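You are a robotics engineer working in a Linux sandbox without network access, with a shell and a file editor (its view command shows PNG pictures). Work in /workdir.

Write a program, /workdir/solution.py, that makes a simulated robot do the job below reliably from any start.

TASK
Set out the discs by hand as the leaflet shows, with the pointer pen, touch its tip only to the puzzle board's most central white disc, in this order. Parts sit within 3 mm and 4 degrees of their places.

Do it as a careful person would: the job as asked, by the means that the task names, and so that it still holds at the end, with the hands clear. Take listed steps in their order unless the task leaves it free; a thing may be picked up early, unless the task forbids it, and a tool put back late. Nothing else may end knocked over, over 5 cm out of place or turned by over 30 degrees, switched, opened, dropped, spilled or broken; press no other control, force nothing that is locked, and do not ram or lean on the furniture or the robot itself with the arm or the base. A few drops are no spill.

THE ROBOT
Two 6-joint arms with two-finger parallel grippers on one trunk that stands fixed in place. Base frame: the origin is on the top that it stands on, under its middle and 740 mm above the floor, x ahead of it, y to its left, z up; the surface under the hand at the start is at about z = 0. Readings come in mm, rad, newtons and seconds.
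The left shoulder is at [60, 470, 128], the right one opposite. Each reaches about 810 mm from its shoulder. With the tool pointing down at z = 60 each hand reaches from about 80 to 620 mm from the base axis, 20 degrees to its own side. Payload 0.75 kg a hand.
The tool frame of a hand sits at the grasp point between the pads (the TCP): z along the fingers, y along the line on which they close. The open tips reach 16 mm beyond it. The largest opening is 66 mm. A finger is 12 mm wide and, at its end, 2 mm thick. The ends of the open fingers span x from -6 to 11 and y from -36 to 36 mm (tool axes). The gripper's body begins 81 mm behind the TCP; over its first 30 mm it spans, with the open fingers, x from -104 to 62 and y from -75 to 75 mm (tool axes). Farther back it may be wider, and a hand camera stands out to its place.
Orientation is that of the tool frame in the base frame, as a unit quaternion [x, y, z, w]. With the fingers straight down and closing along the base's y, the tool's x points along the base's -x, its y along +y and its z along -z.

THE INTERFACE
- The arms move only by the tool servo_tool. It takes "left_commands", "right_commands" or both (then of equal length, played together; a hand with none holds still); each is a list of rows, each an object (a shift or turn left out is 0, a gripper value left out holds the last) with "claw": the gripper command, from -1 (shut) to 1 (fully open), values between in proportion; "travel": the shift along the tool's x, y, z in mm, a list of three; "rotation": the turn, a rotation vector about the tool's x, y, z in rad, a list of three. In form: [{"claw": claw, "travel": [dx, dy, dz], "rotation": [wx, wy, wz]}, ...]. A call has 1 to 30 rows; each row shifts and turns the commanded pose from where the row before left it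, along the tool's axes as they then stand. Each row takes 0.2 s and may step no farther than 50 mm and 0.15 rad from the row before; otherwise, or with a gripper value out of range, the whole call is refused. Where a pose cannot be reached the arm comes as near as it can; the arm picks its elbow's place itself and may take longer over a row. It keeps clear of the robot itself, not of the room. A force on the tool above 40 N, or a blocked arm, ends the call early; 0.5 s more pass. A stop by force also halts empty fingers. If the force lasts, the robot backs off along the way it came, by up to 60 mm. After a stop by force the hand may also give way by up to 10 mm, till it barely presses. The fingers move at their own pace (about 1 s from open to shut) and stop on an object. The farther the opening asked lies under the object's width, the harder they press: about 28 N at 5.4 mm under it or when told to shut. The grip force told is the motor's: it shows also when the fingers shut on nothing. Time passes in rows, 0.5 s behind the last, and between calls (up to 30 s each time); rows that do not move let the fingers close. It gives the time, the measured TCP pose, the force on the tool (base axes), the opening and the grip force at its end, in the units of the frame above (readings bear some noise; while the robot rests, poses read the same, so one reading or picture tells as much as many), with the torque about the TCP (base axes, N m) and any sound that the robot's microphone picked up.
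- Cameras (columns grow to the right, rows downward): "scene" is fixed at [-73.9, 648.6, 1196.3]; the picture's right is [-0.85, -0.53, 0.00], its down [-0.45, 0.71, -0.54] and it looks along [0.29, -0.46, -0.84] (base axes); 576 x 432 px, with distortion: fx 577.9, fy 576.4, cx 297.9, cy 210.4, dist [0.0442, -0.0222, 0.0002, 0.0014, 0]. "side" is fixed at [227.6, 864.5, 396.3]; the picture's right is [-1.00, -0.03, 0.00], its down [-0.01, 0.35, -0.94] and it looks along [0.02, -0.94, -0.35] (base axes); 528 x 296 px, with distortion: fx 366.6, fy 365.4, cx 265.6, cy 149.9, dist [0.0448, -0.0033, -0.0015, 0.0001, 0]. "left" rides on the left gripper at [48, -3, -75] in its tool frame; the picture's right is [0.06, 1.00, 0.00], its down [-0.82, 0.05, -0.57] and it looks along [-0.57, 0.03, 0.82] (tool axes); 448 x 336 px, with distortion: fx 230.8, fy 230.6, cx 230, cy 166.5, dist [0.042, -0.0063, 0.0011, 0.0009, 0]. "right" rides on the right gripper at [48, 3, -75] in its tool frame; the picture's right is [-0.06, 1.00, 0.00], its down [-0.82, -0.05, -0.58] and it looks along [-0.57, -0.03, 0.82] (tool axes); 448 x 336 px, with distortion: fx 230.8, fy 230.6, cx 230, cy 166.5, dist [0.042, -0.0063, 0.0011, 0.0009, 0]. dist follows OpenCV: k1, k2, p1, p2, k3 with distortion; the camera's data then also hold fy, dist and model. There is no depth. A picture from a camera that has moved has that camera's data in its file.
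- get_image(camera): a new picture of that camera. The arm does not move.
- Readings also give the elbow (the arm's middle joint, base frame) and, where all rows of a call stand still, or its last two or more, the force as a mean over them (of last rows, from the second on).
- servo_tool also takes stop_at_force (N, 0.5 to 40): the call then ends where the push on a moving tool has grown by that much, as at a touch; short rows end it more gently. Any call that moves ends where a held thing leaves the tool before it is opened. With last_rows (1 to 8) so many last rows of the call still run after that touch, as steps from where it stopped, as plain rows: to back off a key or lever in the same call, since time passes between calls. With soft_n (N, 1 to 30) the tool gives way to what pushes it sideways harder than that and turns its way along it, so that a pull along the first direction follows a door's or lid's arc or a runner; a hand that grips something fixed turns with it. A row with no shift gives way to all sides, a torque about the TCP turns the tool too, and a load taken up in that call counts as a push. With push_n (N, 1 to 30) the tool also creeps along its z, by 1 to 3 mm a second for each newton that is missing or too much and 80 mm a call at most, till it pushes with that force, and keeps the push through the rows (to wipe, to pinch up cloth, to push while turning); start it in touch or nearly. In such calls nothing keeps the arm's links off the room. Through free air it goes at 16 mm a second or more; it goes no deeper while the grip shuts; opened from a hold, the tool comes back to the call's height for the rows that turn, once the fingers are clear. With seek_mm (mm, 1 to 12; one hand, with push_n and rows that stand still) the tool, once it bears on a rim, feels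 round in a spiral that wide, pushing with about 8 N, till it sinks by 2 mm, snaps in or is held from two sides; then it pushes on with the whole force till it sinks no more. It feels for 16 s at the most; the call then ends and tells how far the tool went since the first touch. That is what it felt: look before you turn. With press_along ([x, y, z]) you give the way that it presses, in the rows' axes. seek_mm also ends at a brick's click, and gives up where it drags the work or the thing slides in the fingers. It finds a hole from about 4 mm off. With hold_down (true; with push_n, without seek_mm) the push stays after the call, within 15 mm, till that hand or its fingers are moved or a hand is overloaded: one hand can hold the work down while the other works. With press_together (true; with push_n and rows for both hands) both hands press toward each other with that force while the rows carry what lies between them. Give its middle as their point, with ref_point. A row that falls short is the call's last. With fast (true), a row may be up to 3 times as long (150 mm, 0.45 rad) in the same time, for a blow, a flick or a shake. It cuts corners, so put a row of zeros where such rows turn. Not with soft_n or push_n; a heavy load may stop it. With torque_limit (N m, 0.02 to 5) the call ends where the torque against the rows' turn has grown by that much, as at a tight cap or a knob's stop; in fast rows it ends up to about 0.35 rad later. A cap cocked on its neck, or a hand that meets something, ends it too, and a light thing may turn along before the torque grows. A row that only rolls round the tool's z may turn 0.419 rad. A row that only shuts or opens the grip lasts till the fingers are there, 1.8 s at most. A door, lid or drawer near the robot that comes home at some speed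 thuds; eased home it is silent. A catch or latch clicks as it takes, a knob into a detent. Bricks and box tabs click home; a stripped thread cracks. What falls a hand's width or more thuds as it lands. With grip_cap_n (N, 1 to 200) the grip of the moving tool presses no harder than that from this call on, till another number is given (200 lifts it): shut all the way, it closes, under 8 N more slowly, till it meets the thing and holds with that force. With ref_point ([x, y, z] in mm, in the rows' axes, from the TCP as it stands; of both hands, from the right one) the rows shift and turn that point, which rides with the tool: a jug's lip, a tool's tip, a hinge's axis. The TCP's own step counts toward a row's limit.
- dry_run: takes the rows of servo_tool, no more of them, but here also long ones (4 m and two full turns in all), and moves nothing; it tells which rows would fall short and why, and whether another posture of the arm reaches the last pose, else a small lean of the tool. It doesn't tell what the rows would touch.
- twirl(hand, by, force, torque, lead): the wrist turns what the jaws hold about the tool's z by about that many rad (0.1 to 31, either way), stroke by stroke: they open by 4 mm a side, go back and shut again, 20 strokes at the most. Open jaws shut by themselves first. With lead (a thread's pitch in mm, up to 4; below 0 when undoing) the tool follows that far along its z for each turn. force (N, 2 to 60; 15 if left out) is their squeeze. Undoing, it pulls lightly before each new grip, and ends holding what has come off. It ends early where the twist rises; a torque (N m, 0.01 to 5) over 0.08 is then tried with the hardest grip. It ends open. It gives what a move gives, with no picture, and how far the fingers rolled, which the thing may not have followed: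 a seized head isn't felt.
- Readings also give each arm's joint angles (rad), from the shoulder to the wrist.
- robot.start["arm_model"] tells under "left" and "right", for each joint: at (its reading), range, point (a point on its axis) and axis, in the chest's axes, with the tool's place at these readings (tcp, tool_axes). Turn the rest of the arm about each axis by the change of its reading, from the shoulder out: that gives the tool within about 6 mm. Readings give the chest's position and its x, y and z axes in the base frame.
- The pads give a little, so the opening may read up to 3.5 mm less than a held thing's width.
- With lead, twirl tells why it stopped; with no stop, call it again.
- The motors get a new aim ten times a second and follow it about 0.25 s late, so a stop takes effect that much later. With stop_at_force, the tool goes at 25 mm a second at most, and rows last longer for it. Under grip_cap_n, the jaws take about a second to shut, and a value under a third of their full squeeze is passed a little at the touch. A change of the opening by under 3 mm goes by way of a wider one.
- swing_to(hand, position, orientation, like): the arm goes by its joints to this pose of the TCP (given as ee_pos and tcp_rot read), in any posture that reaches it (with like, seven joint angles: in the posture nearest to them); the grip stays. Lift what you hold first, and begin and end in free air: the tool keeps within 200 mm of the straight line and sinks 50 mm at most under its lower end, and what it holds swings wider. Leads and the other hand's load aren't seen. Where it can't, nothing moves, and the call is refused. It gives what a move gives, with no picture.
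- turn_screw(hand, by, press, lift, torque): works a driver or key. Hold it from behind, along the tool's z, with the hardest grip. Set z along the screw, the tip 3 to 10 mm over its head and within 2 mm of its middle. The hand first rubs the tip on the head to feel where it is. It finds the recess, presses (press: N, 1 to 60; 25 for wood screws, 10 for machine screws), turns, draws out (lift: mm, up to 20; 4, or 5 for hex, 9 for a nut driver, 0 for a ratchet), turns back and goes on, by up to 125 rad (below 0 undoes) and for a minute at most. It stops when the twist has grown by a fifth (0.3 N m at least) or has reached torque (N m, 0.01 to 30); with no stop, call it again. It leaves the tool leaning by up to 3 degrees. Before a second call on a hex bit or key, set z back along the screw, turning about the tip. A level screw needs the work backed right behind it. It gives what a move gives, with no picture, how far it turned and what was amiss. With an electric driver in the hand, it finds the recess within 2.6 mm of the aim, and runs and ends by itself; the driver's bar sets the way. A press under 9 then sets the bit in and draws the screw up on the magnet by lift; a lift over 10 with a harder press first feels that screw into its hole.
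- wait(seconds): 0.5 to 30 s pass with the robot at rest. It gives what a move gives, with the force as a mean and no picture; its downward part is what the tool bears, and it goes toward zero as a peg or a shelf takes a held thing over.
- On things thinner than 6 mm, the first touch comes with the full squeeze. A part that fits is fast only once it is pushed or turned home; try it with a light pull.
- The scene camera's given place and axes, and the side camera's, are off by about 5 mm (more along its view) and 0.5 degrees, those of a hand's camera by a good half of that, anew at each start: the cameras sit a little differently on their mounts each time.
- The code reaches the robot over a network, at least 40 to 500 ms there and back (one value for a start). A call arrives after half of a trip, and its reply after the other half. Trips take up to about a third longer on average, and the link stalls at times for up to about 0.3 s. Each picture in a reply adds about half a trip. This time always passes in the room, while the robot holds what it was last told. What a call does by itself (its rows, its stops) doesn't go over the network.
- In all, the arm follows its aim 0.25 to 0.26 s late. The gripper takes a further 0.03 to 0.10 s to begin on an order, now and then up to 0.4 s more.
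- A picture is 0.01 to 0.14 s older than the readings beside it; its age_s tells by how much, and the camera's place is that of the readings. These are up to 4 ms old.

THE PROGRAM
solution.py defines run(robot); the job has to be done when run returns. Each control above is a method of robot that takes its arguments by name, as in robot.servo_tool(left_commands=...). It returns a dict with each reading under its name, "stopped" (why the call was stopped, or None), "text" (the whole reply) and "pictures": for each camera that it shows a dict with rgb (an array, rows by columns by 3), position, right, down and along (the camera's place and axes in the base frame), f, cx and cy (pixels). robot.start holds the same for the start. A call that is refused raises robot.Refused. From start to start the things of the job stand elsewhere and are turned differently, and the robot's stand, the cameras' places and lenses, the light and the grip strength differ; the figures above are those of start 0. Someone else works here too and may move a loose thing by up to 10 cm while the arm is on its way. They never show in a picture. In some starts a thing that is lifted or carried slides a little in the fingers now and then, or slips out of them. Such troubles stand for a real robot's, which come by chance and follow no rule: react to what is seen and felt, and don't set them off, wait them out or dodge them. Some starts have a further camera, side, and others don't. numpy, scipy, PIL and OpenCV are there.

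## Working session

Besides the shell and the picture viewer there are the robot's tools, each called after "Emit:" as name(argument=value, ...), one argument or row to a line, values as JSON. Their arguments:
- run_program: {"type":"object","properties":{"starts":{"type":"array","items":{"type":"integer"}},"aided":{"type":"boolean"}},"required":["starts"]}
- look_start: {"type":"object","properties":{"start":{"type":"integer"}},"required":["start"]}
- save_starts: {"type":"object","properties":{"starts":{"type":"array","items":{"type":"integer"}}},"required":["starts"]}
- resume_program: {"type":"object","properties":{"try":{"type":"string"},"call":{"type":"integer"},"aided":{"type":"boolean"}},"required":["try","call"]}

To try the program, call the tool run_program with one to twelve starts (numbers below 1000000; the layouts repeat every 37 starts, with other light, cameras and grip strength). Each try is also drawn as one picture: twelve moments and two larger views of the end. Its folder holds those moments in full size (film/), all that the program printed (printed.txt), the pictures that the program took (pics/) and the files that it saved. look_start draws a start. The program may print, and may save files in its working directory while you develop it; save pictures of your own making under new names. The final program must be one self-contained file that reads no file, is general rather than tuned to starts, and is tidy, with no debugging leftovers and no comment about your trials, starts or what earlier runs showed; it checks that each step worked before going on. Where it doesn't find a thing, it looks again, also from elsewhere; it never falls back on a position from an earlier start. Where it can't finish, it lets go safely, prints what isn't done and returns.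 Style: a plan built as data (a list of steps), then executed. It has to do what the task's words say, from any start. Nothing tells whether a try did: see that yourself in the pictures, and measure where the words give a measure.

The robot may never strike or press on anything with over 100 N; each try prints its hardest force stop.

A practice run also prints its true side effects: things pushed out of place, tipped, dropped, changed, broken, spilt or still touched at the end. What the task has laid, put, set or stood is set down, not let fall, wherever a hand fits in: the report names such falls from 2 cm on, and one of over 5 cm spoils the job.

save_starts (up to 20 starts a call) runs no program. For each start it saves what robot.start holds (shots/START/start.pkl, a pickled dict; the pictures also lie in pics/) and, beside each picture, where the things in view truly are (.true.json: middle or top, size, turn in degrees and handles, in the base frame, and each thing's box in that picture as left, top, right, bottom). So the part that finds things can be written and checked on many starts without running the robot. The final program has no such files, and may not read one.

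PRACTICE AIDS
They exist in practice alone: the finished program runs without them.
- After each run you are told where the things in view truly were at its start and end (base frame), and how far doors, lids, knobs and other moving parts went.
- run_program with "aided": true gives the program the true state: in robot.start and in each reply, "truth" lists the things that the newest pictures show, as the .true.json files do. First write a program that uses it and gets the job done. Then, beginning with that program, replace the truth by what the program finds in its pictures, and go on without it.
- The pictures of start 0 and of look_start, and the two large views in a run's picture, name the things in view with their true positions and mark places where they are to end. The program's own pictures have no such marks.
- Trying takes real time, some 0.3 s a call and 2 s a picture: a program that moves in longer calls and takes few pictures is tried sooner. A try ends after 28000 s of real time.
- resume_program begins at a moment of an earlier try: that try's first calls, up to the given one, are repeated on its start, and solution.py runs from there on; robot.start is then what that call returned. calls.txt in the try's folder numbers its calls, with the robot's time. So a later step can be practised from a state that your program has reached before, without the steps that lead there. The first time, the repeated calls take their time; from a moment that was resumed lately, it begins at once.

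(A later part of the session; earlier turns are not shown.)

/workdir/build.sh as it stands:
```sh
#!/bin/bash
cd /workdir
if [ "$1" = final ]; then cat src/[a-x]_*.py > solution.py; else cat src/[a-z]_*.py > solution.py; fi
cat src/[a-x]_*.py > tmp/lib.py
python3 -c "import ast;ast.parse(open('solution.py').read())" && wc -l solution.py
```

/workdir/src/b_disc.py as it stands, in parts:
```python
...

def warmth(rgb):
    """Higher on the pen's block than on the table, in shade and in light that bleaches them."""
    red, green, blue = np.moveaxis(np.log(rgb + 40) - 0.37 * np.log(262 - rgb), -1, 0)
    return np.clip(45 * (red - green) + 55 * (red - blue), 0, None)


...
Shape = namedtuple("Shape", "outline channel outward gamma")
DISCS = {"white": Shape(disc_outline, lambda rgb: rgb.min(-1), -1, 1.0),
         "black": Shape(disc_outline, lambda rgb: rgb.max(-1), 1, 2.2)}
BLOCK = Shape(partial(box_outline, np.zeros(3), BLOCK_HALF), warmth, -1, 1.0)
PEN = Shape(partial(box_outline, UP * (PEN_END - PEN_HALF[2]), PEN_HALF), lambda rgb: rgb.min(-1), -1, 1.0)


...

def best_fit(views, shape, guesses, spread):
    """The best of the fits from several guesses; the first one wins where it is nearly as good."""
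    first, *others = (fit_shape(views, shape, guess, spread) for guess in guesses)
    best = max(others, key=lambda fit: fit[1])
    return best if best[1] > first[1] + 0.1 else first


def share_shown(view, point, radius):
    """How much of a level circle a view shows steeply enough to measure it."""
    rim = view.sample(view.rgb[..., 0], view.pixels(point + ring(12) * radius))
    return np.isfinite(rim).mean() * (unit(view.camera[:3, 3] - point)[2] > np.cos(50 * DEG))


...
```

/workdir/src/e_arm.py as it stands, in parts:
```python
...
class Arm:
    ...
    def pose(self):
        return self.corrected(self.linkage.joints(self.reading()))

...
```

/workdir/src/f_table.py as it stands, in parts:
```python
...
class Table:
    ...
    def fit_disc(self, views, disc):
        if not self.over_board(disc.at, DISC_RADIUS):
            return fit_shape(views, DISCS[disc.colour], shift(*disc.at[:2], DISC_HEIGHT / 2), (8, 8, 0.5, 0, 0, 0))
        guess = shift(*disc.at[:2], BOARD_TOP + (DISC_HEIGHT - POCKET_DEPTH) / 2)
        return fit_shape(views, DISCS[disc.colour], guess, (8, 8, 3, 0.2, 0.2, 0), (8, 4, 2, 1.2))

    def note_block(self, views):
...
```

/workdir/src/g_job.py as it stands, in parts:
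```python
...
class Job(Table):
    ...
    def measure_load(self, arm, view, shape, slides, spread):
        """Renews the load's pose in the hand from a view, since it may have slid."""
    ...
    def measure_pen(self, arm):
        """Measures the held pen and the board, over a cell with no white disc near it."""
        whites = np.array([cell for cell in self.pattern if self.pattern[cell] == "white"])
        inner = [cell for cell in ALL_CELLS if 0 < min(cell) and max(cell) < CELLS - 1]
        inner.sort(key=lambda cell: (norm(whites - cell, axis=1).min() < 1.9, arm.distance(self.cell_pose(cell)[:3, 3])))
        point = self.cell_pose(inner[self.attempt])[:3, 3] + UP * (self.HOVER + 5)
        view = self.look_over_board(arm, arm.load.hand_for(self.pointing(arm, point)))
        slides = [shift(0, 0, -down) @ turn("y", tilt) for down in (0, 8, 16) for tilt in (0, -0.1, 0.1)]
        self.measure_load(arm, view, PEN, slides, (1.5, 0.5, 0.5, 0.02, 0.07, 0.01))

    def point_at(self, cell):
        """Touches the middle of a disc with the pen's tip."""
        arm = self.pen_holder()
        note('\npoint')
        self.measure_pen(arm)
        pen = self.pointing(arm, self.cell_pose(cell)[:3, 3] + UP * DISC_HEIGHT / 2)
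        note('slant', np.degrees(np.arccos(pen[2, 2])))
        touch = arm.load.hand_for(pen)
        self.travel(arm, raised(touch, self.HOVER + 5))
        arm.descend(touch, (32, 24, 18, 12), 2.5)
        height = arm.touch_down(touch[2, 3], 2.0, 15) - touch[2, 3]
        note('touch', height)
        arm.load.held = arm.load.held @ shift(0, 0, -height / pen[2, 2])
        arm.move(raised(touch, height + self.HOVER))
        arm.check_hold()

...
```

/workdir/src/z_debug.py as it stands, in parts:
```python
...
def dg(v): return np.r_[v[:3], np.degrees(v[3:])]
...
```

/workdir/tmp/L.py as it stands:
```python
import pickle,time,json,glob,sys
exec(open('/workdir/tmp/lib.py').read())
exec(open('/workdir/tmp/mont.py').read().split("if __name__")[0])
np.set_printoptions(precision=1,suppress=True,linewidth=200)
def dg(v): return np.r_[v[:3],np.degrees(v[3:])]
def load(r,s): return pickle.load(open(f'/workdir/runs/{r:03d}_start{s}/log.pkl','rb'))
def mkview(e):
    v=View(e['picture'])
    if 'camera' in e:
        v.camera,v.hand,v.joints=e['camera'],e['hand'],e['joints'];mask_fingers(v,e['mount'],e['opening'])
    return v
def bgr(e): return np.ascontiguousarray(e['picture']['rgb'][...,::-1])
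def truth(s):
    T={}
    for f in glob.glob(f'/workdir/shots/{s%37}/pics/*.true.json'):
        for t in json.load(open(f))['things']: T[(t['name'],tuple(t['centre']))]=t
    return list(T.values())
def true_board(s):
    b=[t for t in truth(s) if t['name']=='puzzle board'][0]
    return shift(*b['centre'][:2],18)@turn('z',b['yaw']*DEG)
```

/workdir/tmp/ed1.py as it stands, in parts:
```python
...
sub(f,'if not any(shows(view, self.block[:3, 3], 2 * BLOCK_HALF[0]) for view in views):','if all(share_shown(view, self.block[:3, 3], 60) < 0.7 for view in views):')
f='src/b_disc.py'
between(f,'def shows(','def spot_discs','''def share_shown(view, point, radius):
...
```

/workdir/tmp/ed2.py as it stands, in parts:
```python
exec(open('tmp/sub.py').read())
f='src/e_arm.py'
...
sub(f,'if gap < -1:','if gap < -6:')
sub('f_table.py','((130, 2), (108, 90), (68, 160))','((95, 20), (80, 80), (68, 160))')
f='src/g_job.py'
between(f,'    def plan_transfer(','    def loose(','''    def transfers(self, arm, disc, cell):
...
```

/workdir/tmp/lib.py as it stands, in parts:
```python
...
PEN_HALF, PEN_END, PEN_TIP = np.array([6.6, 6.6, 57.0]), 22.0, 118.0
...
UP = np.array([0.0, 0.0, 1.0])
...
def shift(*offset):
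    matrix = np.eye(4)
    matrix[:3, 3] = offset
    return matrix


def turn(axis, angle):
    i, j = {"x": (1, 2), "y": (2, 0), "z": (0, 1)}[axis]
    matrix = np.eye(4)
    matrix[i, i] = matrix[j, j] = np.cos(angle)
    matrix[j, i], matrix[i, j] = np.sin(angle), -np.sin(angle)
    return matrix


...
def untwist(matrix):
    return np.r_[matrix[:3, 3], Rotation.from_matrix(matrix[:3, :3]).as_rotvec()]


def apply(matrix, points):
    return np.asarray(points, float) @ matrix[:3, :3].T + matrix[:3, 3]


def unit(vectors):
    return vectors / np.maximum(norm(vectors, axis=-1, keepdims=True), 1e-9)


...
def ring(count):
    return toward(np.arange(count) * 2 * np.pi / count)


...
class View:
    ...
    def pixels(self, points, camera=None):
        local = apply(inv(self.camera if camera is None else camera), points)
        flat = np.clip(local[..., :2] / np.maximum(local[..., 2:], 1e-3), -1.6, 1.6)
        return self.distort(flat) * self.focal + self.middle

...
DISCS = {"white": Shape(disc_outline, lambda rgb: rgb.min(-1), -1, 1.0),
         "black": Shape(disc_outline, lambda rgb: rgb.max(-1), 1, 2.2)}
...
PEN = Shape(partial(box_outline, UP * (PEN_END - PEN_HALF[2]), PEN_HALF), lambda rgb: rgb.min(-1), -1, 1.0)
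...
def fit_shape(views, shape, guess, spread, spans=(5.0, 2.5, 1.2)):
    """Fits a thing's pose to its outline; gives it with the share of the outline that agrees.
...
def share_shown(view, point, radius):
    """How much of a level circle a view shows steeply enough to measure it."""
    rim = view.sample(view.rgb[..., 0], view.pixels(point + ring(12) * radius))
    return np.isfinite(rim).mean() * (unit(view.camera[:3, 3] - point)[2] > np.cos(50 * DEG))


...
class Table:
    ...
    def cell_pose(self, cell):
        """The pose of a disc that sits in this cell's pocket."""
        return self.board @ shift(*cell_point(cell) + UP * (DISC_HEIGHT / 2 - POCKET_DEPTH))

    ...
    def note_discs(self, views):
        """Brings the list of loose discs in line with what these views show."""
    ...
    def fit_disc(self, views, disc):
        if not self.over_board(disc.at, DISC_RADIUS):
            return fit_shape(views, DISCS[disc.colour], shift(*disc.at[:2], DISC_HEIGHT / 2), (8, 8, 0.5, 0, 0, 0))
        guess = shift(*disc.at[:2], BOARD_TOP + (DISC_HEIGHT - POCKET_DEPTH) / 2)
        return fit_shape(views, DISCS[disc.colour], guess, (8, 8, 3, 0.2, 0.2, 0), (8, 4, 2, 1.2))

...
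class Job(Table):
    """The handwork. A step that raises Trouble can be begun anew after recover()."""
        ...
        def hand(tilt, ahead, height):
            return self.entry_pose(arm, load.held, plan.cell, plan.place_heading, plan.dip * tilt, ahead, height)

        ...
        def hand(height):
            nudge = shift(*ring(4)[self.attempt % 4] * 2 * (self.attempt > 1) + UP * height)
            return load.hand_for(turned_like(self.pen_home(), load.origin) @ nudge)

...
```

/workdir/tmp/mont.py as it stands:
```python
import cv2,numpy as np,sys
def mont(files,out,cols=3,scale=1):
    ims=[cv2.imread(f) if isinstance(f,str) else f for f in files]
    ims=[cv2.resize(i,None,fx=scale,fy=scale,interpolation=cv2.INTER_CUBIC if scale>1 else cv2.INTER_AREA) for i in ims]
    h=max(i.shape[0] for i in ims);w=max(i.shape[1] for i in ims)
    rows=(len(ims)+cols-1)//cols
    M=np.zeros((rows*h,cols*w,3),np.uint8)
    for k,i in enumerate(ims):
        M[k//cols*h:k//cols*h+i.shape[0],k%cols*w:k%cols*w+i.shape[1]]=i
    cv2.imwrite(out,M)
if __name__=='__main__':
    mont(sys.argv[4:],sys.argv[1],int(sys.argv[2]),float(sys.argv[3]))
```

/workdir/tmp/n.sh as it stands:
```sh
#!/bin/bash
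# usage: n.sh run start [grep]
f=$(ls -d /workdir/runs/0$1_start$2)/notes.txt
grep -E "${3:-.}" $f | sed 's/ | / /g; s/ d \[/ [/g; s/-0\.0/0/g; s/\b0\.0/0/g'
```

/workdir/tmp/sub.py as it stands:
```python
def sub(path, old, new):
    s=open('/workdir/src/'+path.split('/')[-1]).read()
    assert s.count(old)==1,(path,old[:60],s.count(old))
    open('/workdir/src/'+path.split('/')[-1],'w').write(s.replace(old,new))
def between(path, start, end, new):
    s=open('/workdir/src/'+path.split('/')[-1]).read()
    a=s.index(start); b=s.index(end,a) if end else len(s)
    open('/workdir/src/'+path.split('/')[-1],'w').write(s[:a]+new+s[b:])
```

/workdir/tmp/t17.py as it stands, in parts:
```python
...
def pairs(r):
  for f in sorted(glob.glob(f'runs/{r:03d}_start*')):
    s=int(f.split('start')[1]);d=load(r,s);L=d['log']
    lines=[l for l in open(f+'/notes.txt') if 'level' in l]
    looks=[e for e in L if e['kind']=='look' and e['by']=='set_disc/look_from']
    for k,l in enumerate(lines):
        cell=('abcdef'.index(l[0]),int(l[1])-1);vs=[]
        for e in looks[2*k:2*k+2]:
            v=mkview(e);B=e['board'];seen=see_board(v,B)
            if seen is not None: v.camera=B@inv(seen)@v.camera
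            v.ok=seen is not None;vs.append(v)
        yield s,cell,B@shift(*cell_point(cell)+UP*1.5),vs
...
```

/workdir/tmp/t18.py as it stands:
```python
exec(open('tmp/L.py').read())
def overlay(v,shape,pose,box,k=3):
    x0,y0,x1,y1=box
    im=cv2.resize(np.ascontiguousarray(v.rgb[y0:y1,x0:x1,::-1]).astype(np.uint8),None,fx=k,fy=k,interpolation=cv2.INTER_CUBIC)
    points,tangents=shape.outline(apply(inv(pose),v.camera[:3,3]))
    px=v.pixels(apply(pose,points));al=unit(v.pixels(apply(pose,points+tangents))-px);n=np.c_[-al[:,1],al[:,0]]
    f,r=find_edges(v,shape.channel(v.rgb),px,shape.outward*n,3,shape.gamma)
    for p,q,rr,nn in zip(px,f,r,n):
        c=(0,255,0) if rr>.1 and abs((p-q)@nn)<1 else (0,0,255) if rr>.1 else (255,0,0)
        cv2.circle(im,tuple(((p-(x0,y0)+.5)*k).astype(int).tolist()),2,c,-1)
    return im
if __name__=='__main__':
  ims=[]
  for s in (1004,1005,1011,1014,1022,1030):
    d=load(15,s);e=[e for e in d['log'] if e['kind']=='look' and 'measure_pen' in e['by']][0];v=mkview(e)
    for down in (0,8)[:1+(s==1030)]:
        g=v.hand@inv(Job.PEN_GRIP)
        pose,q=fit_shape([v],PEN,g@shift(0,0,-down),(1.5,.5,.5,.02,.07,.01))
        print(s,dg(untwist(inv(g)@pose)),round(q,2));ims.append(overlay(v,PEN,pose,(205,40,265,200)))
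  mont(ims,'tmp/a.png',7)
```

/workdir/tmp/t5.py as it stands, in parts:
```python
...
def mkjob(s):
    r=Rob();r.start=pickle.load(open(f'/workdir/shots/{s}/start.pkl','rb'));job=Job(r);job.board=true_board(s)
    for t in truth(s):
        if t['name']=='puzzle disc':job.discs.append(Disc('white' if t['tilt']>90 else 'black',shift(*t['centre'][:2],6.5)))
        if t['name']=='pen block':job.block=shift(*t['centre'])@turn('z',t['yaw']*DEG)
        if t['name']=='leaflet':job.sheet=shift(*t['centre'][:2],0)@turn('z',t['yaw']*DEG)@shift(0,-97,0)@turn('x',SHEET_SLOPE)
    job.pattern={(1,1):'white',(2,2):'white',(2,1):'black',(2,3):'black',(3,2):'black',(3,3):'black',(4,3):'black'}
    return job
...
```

View /workdir/tmp/a.png

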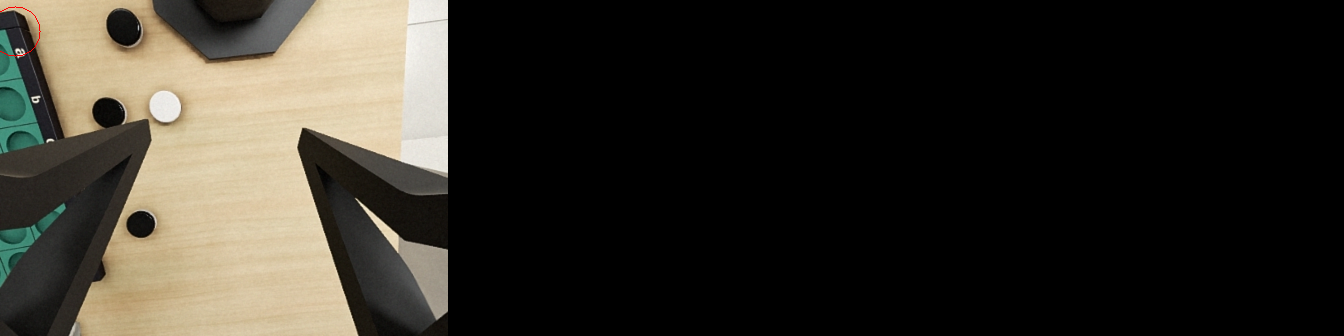

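```bash
cd /workdir && cat > tmp/t21.py <<'E'
__name__='x'
exec(open('tmp/t5.py').read())
ims=[]
for r,s in ((15,1010),(17,1024)):
    d=load(r,s);job=mkjob(s%37);T=[x.at for x in job.discs];job.board=d['board'];job.discs=[]
    T+=[job.cell_pose(c)[:3,3] for c in job.pattern]
    looks=[e for e in d['log'] if e['kind']=='look']
    for key,g in itertools.groupby(looks,lambda e:(e['by'],e['arm'])):
        g=list(g)
        if any(k in key[0] for k in ('review','survey','inspect','set_disc/look_from','search')):
            job.board=g[0]['board'];vs=[mkview(e) for e in g];job.discs=[];job.note_discs(vs)
            for x in job.discs:
                if min(norm((x.at-t)[:2]) for t in T)>22:
                    sh=[share_shown(v,x.at,22) for v in vs];k=int(np.argmax(sh));v=vs[k]
                    print(s,key,x.colour,dg(untwist(x.pose)),np.round(sh,1),job.fit_disc([v],x)[1])
                    im=bgr(g[k]).copy()
                    for p in v.pixels(apply(x.pose,ring(16)*20+UP*6)):cv2.circle(im,tuple(p.astype(int).tolist()),1,(0,0,255),-1)
                    ims.append(im)
mont(ims[:3],'tmp/a.png',3)
E
python3 tmp/t21.py
```

```text
1010 ('set_disc/review/<genexpr>/look_from', 'right') black [ 330.2 -169.9   21.6  -48.1   -0.5    0. ] [1. 1.] 0.3125
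1024 ('set_disc/review/<genexpr>/look_from', 'right') black [ 526.5 -179.1   21.5   -1.6   32.3    0. ] [0.6 0. ] 0.2413793103448276
```

View /workdir/tmp/a.png

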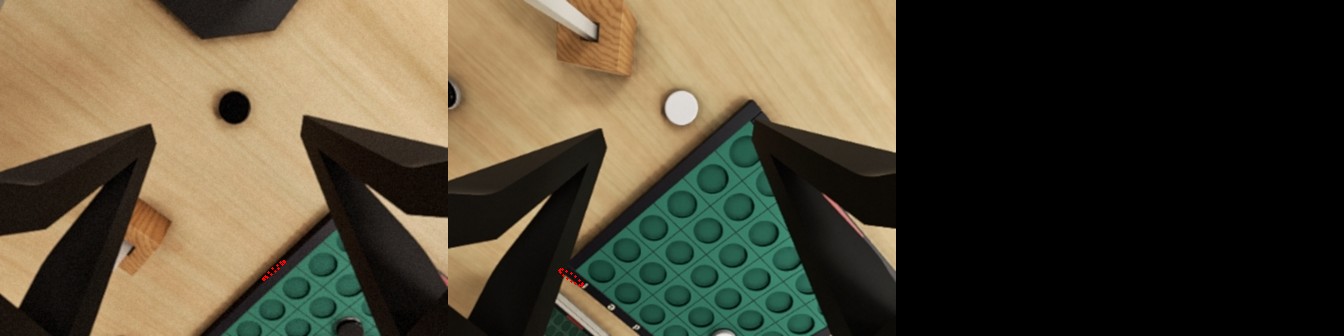

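```bash
cd /workdir && cat > tmp/ed3.py <<'E'
exec(open('tmp/sub.py').read())
sub('f_table.py','''        return fit_shape(views, DISCS[disc.colour], guess, (8, 8, 3, 0.2, 0.2, 0), (8, 4, 2, 1.2))
''','''        pose, quality = fit_shape(views, DISCS[disc.colour], guess, (8, 8, 3, 0.2, 0.2, 0), (8, 4, 2, 1.2))
        faces_camera = any(unit((view.camera - pose)[:3, 3]) @ pose[:3, 2] > 0.55 for view in views)
        return pose, quality * faces_camera
''')
E
python3 tmp/ed3.py; ./build.sh; cat > tmp/t22.py <<'E'
exec(open('tmp/L.py').read())
import re
for f in sorted(sum((glob.glob(f'runs/{int(r):03d}_start*/log.pkl') for r in sys.argv[1:]),[])):
    s=int(f.split('start')[1].split('/')[0]);L=pickle.load(open(f,'rb'))['log']
    T=[np.array(t['centre'][:2]) for t in truth(s) if t['name']=='puzzle disc']
    P=[e['goal'][:2,3] for e in L if e['kind']=='move' and e['by'].endswith('set_disc/pick') and e['goal'][2,3]<50]
    H=[np.array(x.split(),float) for x in re.findall(r'held \[(.*?)\]',open(f.replace('log.pkl','notes.txt')).read())]
    print(s,[round(m) for p in P if (m:=min(norm(p-t) for t in T))>25],*[h for h in H if norm(h[:3])>3 or abs(h[4])>7])
E
python3 tmp/t22.py 15 17
```

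```text
1672 solution.py
1004 [] [-0.9  0.2  0.   0.4  8.7]
1005 []
1010 [] [ 1.5 -0.  -2.2  0.1  7.4]
1011 [] [ 0.2  0.2 -0.2  0.2 18.2] [  0.6  -0.    0.1   0.1 -10.9]
1014 [26, 26, 26]
1020 []
1022 [] [-1.2  0.  -3.6 -0.3  1.5]
1030 [] [-3.1  0.2 -8.5  1.1 -3.5]
1003 []
1007 []
1011 []
1012 [] [ 0.6  0.1  1.2  0.3 -7.7] [-1.6  0.1 -8.1  0.4 -3.6] [ 0.7 -0.1 -8.  -0.1  0.1]
1020 [] [ 1.2  0.3 -1.3  0.  10.8]
1024 [] [ 1.5  0.1  2.6 -0.2 -0.7]
1030 []
1031 []
1032 []
1034 [] [ 1.2 -0.   3.3  0.   0.4]
```

```bash
cd /workdir && for s in 1012 1003 1024 1031; do tmp/n.sh 17 $s '^(point|back)' | cut -c1-420; done; python3 - <<'E'
__name__='x'
exec(open('tmp/t18.py').read())
print([t['centre'][:2] for t in truth(15) if t['name']=='puzzle disc'])
ims=[]
d=load(17,1012)
for e in [e for e in d['log'] if e['kind']=='look' and 'measure_pen' in e['by']]:
    v=mkview(e)
    for down in (0,8,16):
        g=v.hand@inv(Job.PEN_GRIP)
        pose,q=fit_shape([v],PEN,g@shift(0,0,-down),(1.5,.5,.5,.02,.07,.01))
        print(dg(untwist(inv(g)@pose)),round(q,2));ims.append(overlay(v,PEN,pose,(195,40,260,200)))
mont(ims,'tmp/a.png',7)
E
```

```text
point board [-0.1 -0.2 -0.3 0 0 0] held [-1.6 0.1 -8.1 0.4 -3.6] 0.92 slant 32.00 [-0.6 -0.9 3.2] [7.8 -1.5] [3.6 -1.3] [1.5 -1.2] [1.1 -1.5] [-2.6 -0.4] [-3.0 -2.6] [-3.9 -1.6] [-3.9 -0.4] [-5.1 0.8] [-5.6 7.2] touch -5.64 
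back board [0.3 0.1 0 0 0 0] held [0.7 -0.1 -8.0 -0.1 0.1] 0.85 block [-1.1 -0.5] 0.85 [1.2 0.2 6.6] [0 0.1 1.3] [0 0.3 -0.5] [9.2 -0.3] [4.5 -0.1] [2.0 -0.4] [-0.4 0.2] [-5.0 0.2] [-7.0 -0.4] [-10.6 0.6] [-11.7 3.2] [-12.1 10.1] floor -12.06 block [-3.0 -1.2] 0.87 pen [9.1 -0.9 0 0.2 2.2 1.1] 0.88
point board [0 -0.2 -0.2 0 0 0] held [-0.3 0.1 0 0.3 -1.4] 0.73 slant 28.00 [0.1 1.3 4.4] [13.3 -1.7] [10.9 0.8] [7.7 1.0] [7.5 2.2] [4.8 -0.3] [3.9 0.2] [3.2 1.7] [1.4 3.0] [1.2 6.7] touch 1.21 
back board [0.1 0.1 0 0 0 0] held [2.2 0 0.3 -0.1 1.2] 0.73 block [-0.5 0] 0.81 [-0.2 0.4 0.6] [-0.8 -0.4 0] [8.5 0.1] [6.9 0.3] [3.1 -1.4] [0.6 -0.1] [-1.3 6.0] [-1.4 11.4] floor -1.37 block [-0.7 0] 0.81 pen [-1.6 -0.6 -0.2 -0.2 -3.1 0.1] 1.00
point board [-0.1 0.2 -0.2 0 0 0] held [2.0 0.1 0.2 0.4 0.1] 0.96 slant 16.00 [1.2 -1.4 1.6] [10.2 -2.0] [7.9 -0.9] [5.3 -0.5] [2.7 -0.6] [0.9 -1.3] [-0.1 -1.2] [-0.4 3.5] [-0.7 7.0] touch -0.73 
back board [-0.1 -0.1 0 0.1 0 0] held [-0.5 0 0 0.1 -0.1] 0.96 block [-0.9 -1.0] 0.84 [0.4 0.2 -0.3] [-0.5 -1.0 -0.5] [9.5 1.3] [6.7 0.3] [3.8 0.7] [1.2 -0.3] [-0.5 8.8] floor -0.52 block [-0.5 -0.4] 0.89 pen [7.1 -3.5 0.3 1.7 5.5 -1.9] 0.86
point board [-0.1 -0.3 0.2 0 0 0] held [1.4 0.1 0.2 1.0 -0.1] 0.92 slant 12.00 [-1.2 0 0.7] [9.4 -0.3] [7.7 -0.2] [6.1 0.1] [4.0 -0.6] [3.5 -1.1] [0.2 -1.3] [-0.4 -1.4] [-1.8 0.8] [-1.8 1.5] [-2.0 6.3] touch -1.99 
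back board [0 0 -0.3 0 -0.1 0] held [-1.4 -0.1 -0.1 -0.3 -0.5] 0.92 block [-0.4 0] 0.90 [-0.1 0.4 0.7] [0.3 -0.1 0.1] [9.0 0] [6.3 0] [2.2 0.5] [0 3.7] [0 11.0] floor 01 block [0.1 -0.1] 0.94 pen [6.9 5.7 0.1 -2.9 0 0.3] 0.95
[[84.0, -238.0], [152.0, 295.0], [296.0, 349.0], [74.0, -335.0], [290.0, 259.0], [317.0, -277.0], [64.0, 313.0]]
[ 0.5  0.1  0.1  0.4 -2.3 -0. ] 0.81
[-2.   0.1 -8.2  0.6 -5.2 -0. ] 0.92
[  1.7   0.2 -15.9   0.6   0.2  -0. ] 0.64
[ 0.4  0.1  0.   0.2 -2.6 -0. ] 0.81
[-1.9  0.  -8.2  0.5 -5.3 -0. ] 0.85
[  1.8   0.2 -15.9   0.5  -0.1  -0. ] 0.61
```

View /workdir/tmp/a.png

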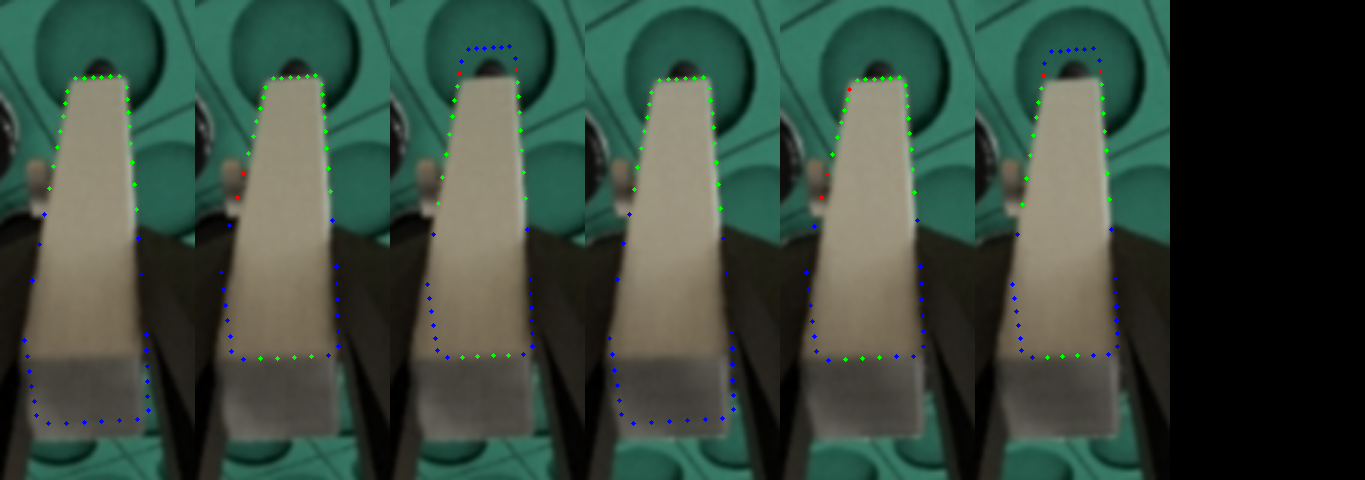

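```bash
cd /workdir && cat > tmp/ed4.py <<'E'
exec(open('tmp/sub.py').read())
f='b_disc.py'
sub(f,'def warmth(rgb):','''def held_pen_outline(eye):
    """The pen's outline, with the near edge of its upper end, which lies in the hand's shade."""
    points, tangents = PEN.outline(eye)
    edge = np.linspace((-PEN_HALF[0], -4, PEN_END), (-PEN_HALF[0], 4, PEN_END), 8)
    return np.r_[points, edge], np.r_[tangents, [(0, 1, 0)] * len(edge)]


def warmth(rgb):''')
sub(f,'''lambda rgb: rgb.min(-1), -1, 1.0)


def soften''','''lambda rgb: rgb.min(-1), -1, 1.0)
HELD_PEN = PEN._replace(outline=held_pen_outline)


def soften''')
between(f,'def best_fit(','def share_shown','''def best_fit(views, shape, guesses, spread):
    """The best of the fits from several guesses; straying from the first guess counts against a fit."""
    def merit(fit):
        astray = untwist(inv(guesses[0]) @ fit[0])
        return fit[1] - 0.01 * norm(astray[:3]) - 0.3 * norm(astray[3:])

    return max((fit_shape(views, shape, guess, spread) for guess in guesses), key=merit)


''')
f='g_job.py'
between(f,'        slides = [shift(0, 0, -down) @ turn("y", tilt) for down in (0, 8, 16)','    def point_at','''        slides = [shift(ahead, 0, -down) @ turn("y", tilt) for ahead, down in ((0, 0), (2, 0), (0, 4), (0, 8), (0, 14))
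                  for tilt in (0, -0.07, 0.07, -0.15, 0.15, -0.24, 0.24)]
        self.measure_load(arm, view, HELD_PEN, slides, (1.5, 0.5, 0.8, 0.02, 0.07, 0.01))

''')
E
python3 tmp/ed4.py; ./build.sh; python3 - <<'E'
exec(open('tmp/L.py').read())
slides=[shift(ahead, 0, -down) @ turn("y", tilt) for ahead, down in ((0, 0), (2, 0), (0, 4), (0, 8), (0, 14)) for tilt in (0, -0.07, 0.07, -0.15, 0.15, -0.24, 0.24)]
for f in sorted(glob.glob('runs/01[57]_start*/log.pkl')):
    L=pickle.load(open(f,'rb'))['log'];held=inv(Job.PEN_GRIP);out=[];t=time.time()
    for e in L:
        if e['kind']=='look' and 'measure_pen' in e['by']:
            v=mkview(e);pose,q=best_fit([v],HELD_PEN,[v.hand@held@s for s in slides],(1.5,.5,.8,.02,.07,.01))
            held=inv(v.hand)@pose;a=dg(untwist(Job.PEN_GRIP@held));out.append(f'({a[0]:.1f} {a[2]:.1f} {a[4]:.0f}° {q:.2f})')
    print(f[6:8],f[14:18],*out)
print(time.time()-t)
E
```

```text
1683 solution.py
15 1004 (1.9 0.8 -1° 0.84) (1.9 0.9 -1° 0.84) (1.4 0.3 0° 0.81) (1.9 0.5 3° 1.00) (2.3 1.0 9° 0.78) (3.4 1.1 16° 0.82) (3.2 1.3 20° 0.72)
15 1005 (0.6 0.2 -0° 0.81) (0.7 0.0 -0° 0.87)
15 1010 (3.1 0.9 -1° 0.84) (3.0 1.1 -1° 0.78) (2.7 0.9 2° 0.82)
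15 1011 (1.7 0.5 -1° 0.81) (1.7 0.5 -1° 0.84) (1.9 0.1 0° 0.88)
15 1014 (1.0 0.4 -1° 0.97) (1.1 0.5 -0° 0.94)
15 1020 (2.1 0.1 -1° 0.94) (2.1 0.1 -1° 0.88)
15 1022 (-0.6 -0.1 -2° 0.78) (-0.8 0.0 -2° 0.72)
15 1030 (2.6 0.4 0° 0.86) (4.6 -2.9 1° 0.97)
17 1003 (1.8 -0.1 0° 0.78) (1.8 -0.1 0° 0.77)
17 1007 (0.3 -0.1 -1° 0.84) (1.5 -7.9 0° 0.90)
17 1011 (1.8 0.1 0° 0.97) (1.9 0.2 0° 0.97)
17 1012 (3.0 0.9 -1° 0.91) (3.1 1.0 -1° 0.78)
17 1020 (1.5 0.7 -0° 0.88) (1.7 0.8 0° 0.81)
17 1024 (2.3 0.5 -1° 0.88) (2.3 0.6 -1° 0.84)
17 1030 (1.8 0.5 -0° 0.83) (0.9 0.2 -1° 0.82)
17 1031 (2.0 0.7 -0° 0.94) (2.2 0.4 -0° 0.97)
17 1032 (0.7 0.4 -1° 0.94) (0.6 0.6 -1° 0.90)
17 1034
5.91278076171875e-05
```

```bash
cd /workdir && tmp/n.sh 17 1007 '^(point|back)' | cut -c1-420
```

```text
point board [0.2 -0.2 -0.5 0.1 0 -0.1] held [-0.8 -0.2 -0.1 -0.4 -0.6] 0.88 slant 12.00 [-0.1 0.2 -0.6] [10.1 0.7] [8.2 0.1] [4.5 2.5] [4.4 4.6] [4.4 8.0] [4.3 8.8] [4.2 10.3] touch 4.20 
back board [0.1 0.3 0 0 0 0.1] held [-0.1 -0.1 0 -0.3 0.8] 0.88 block [-0.4 -0.1] 0.82 [0.6 -0.4 -0.8] [0 0.2 0.9] [9.3 0.2] [6.0 -0.7] [3.7 -0.8] [3.1 6.6] [2.8 9.5] floor 2.77 block [-0.3 -0.1] 0.92 pen [8.9 5.8 -0.1 -2.5 1.8 1.9] 1.00
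```

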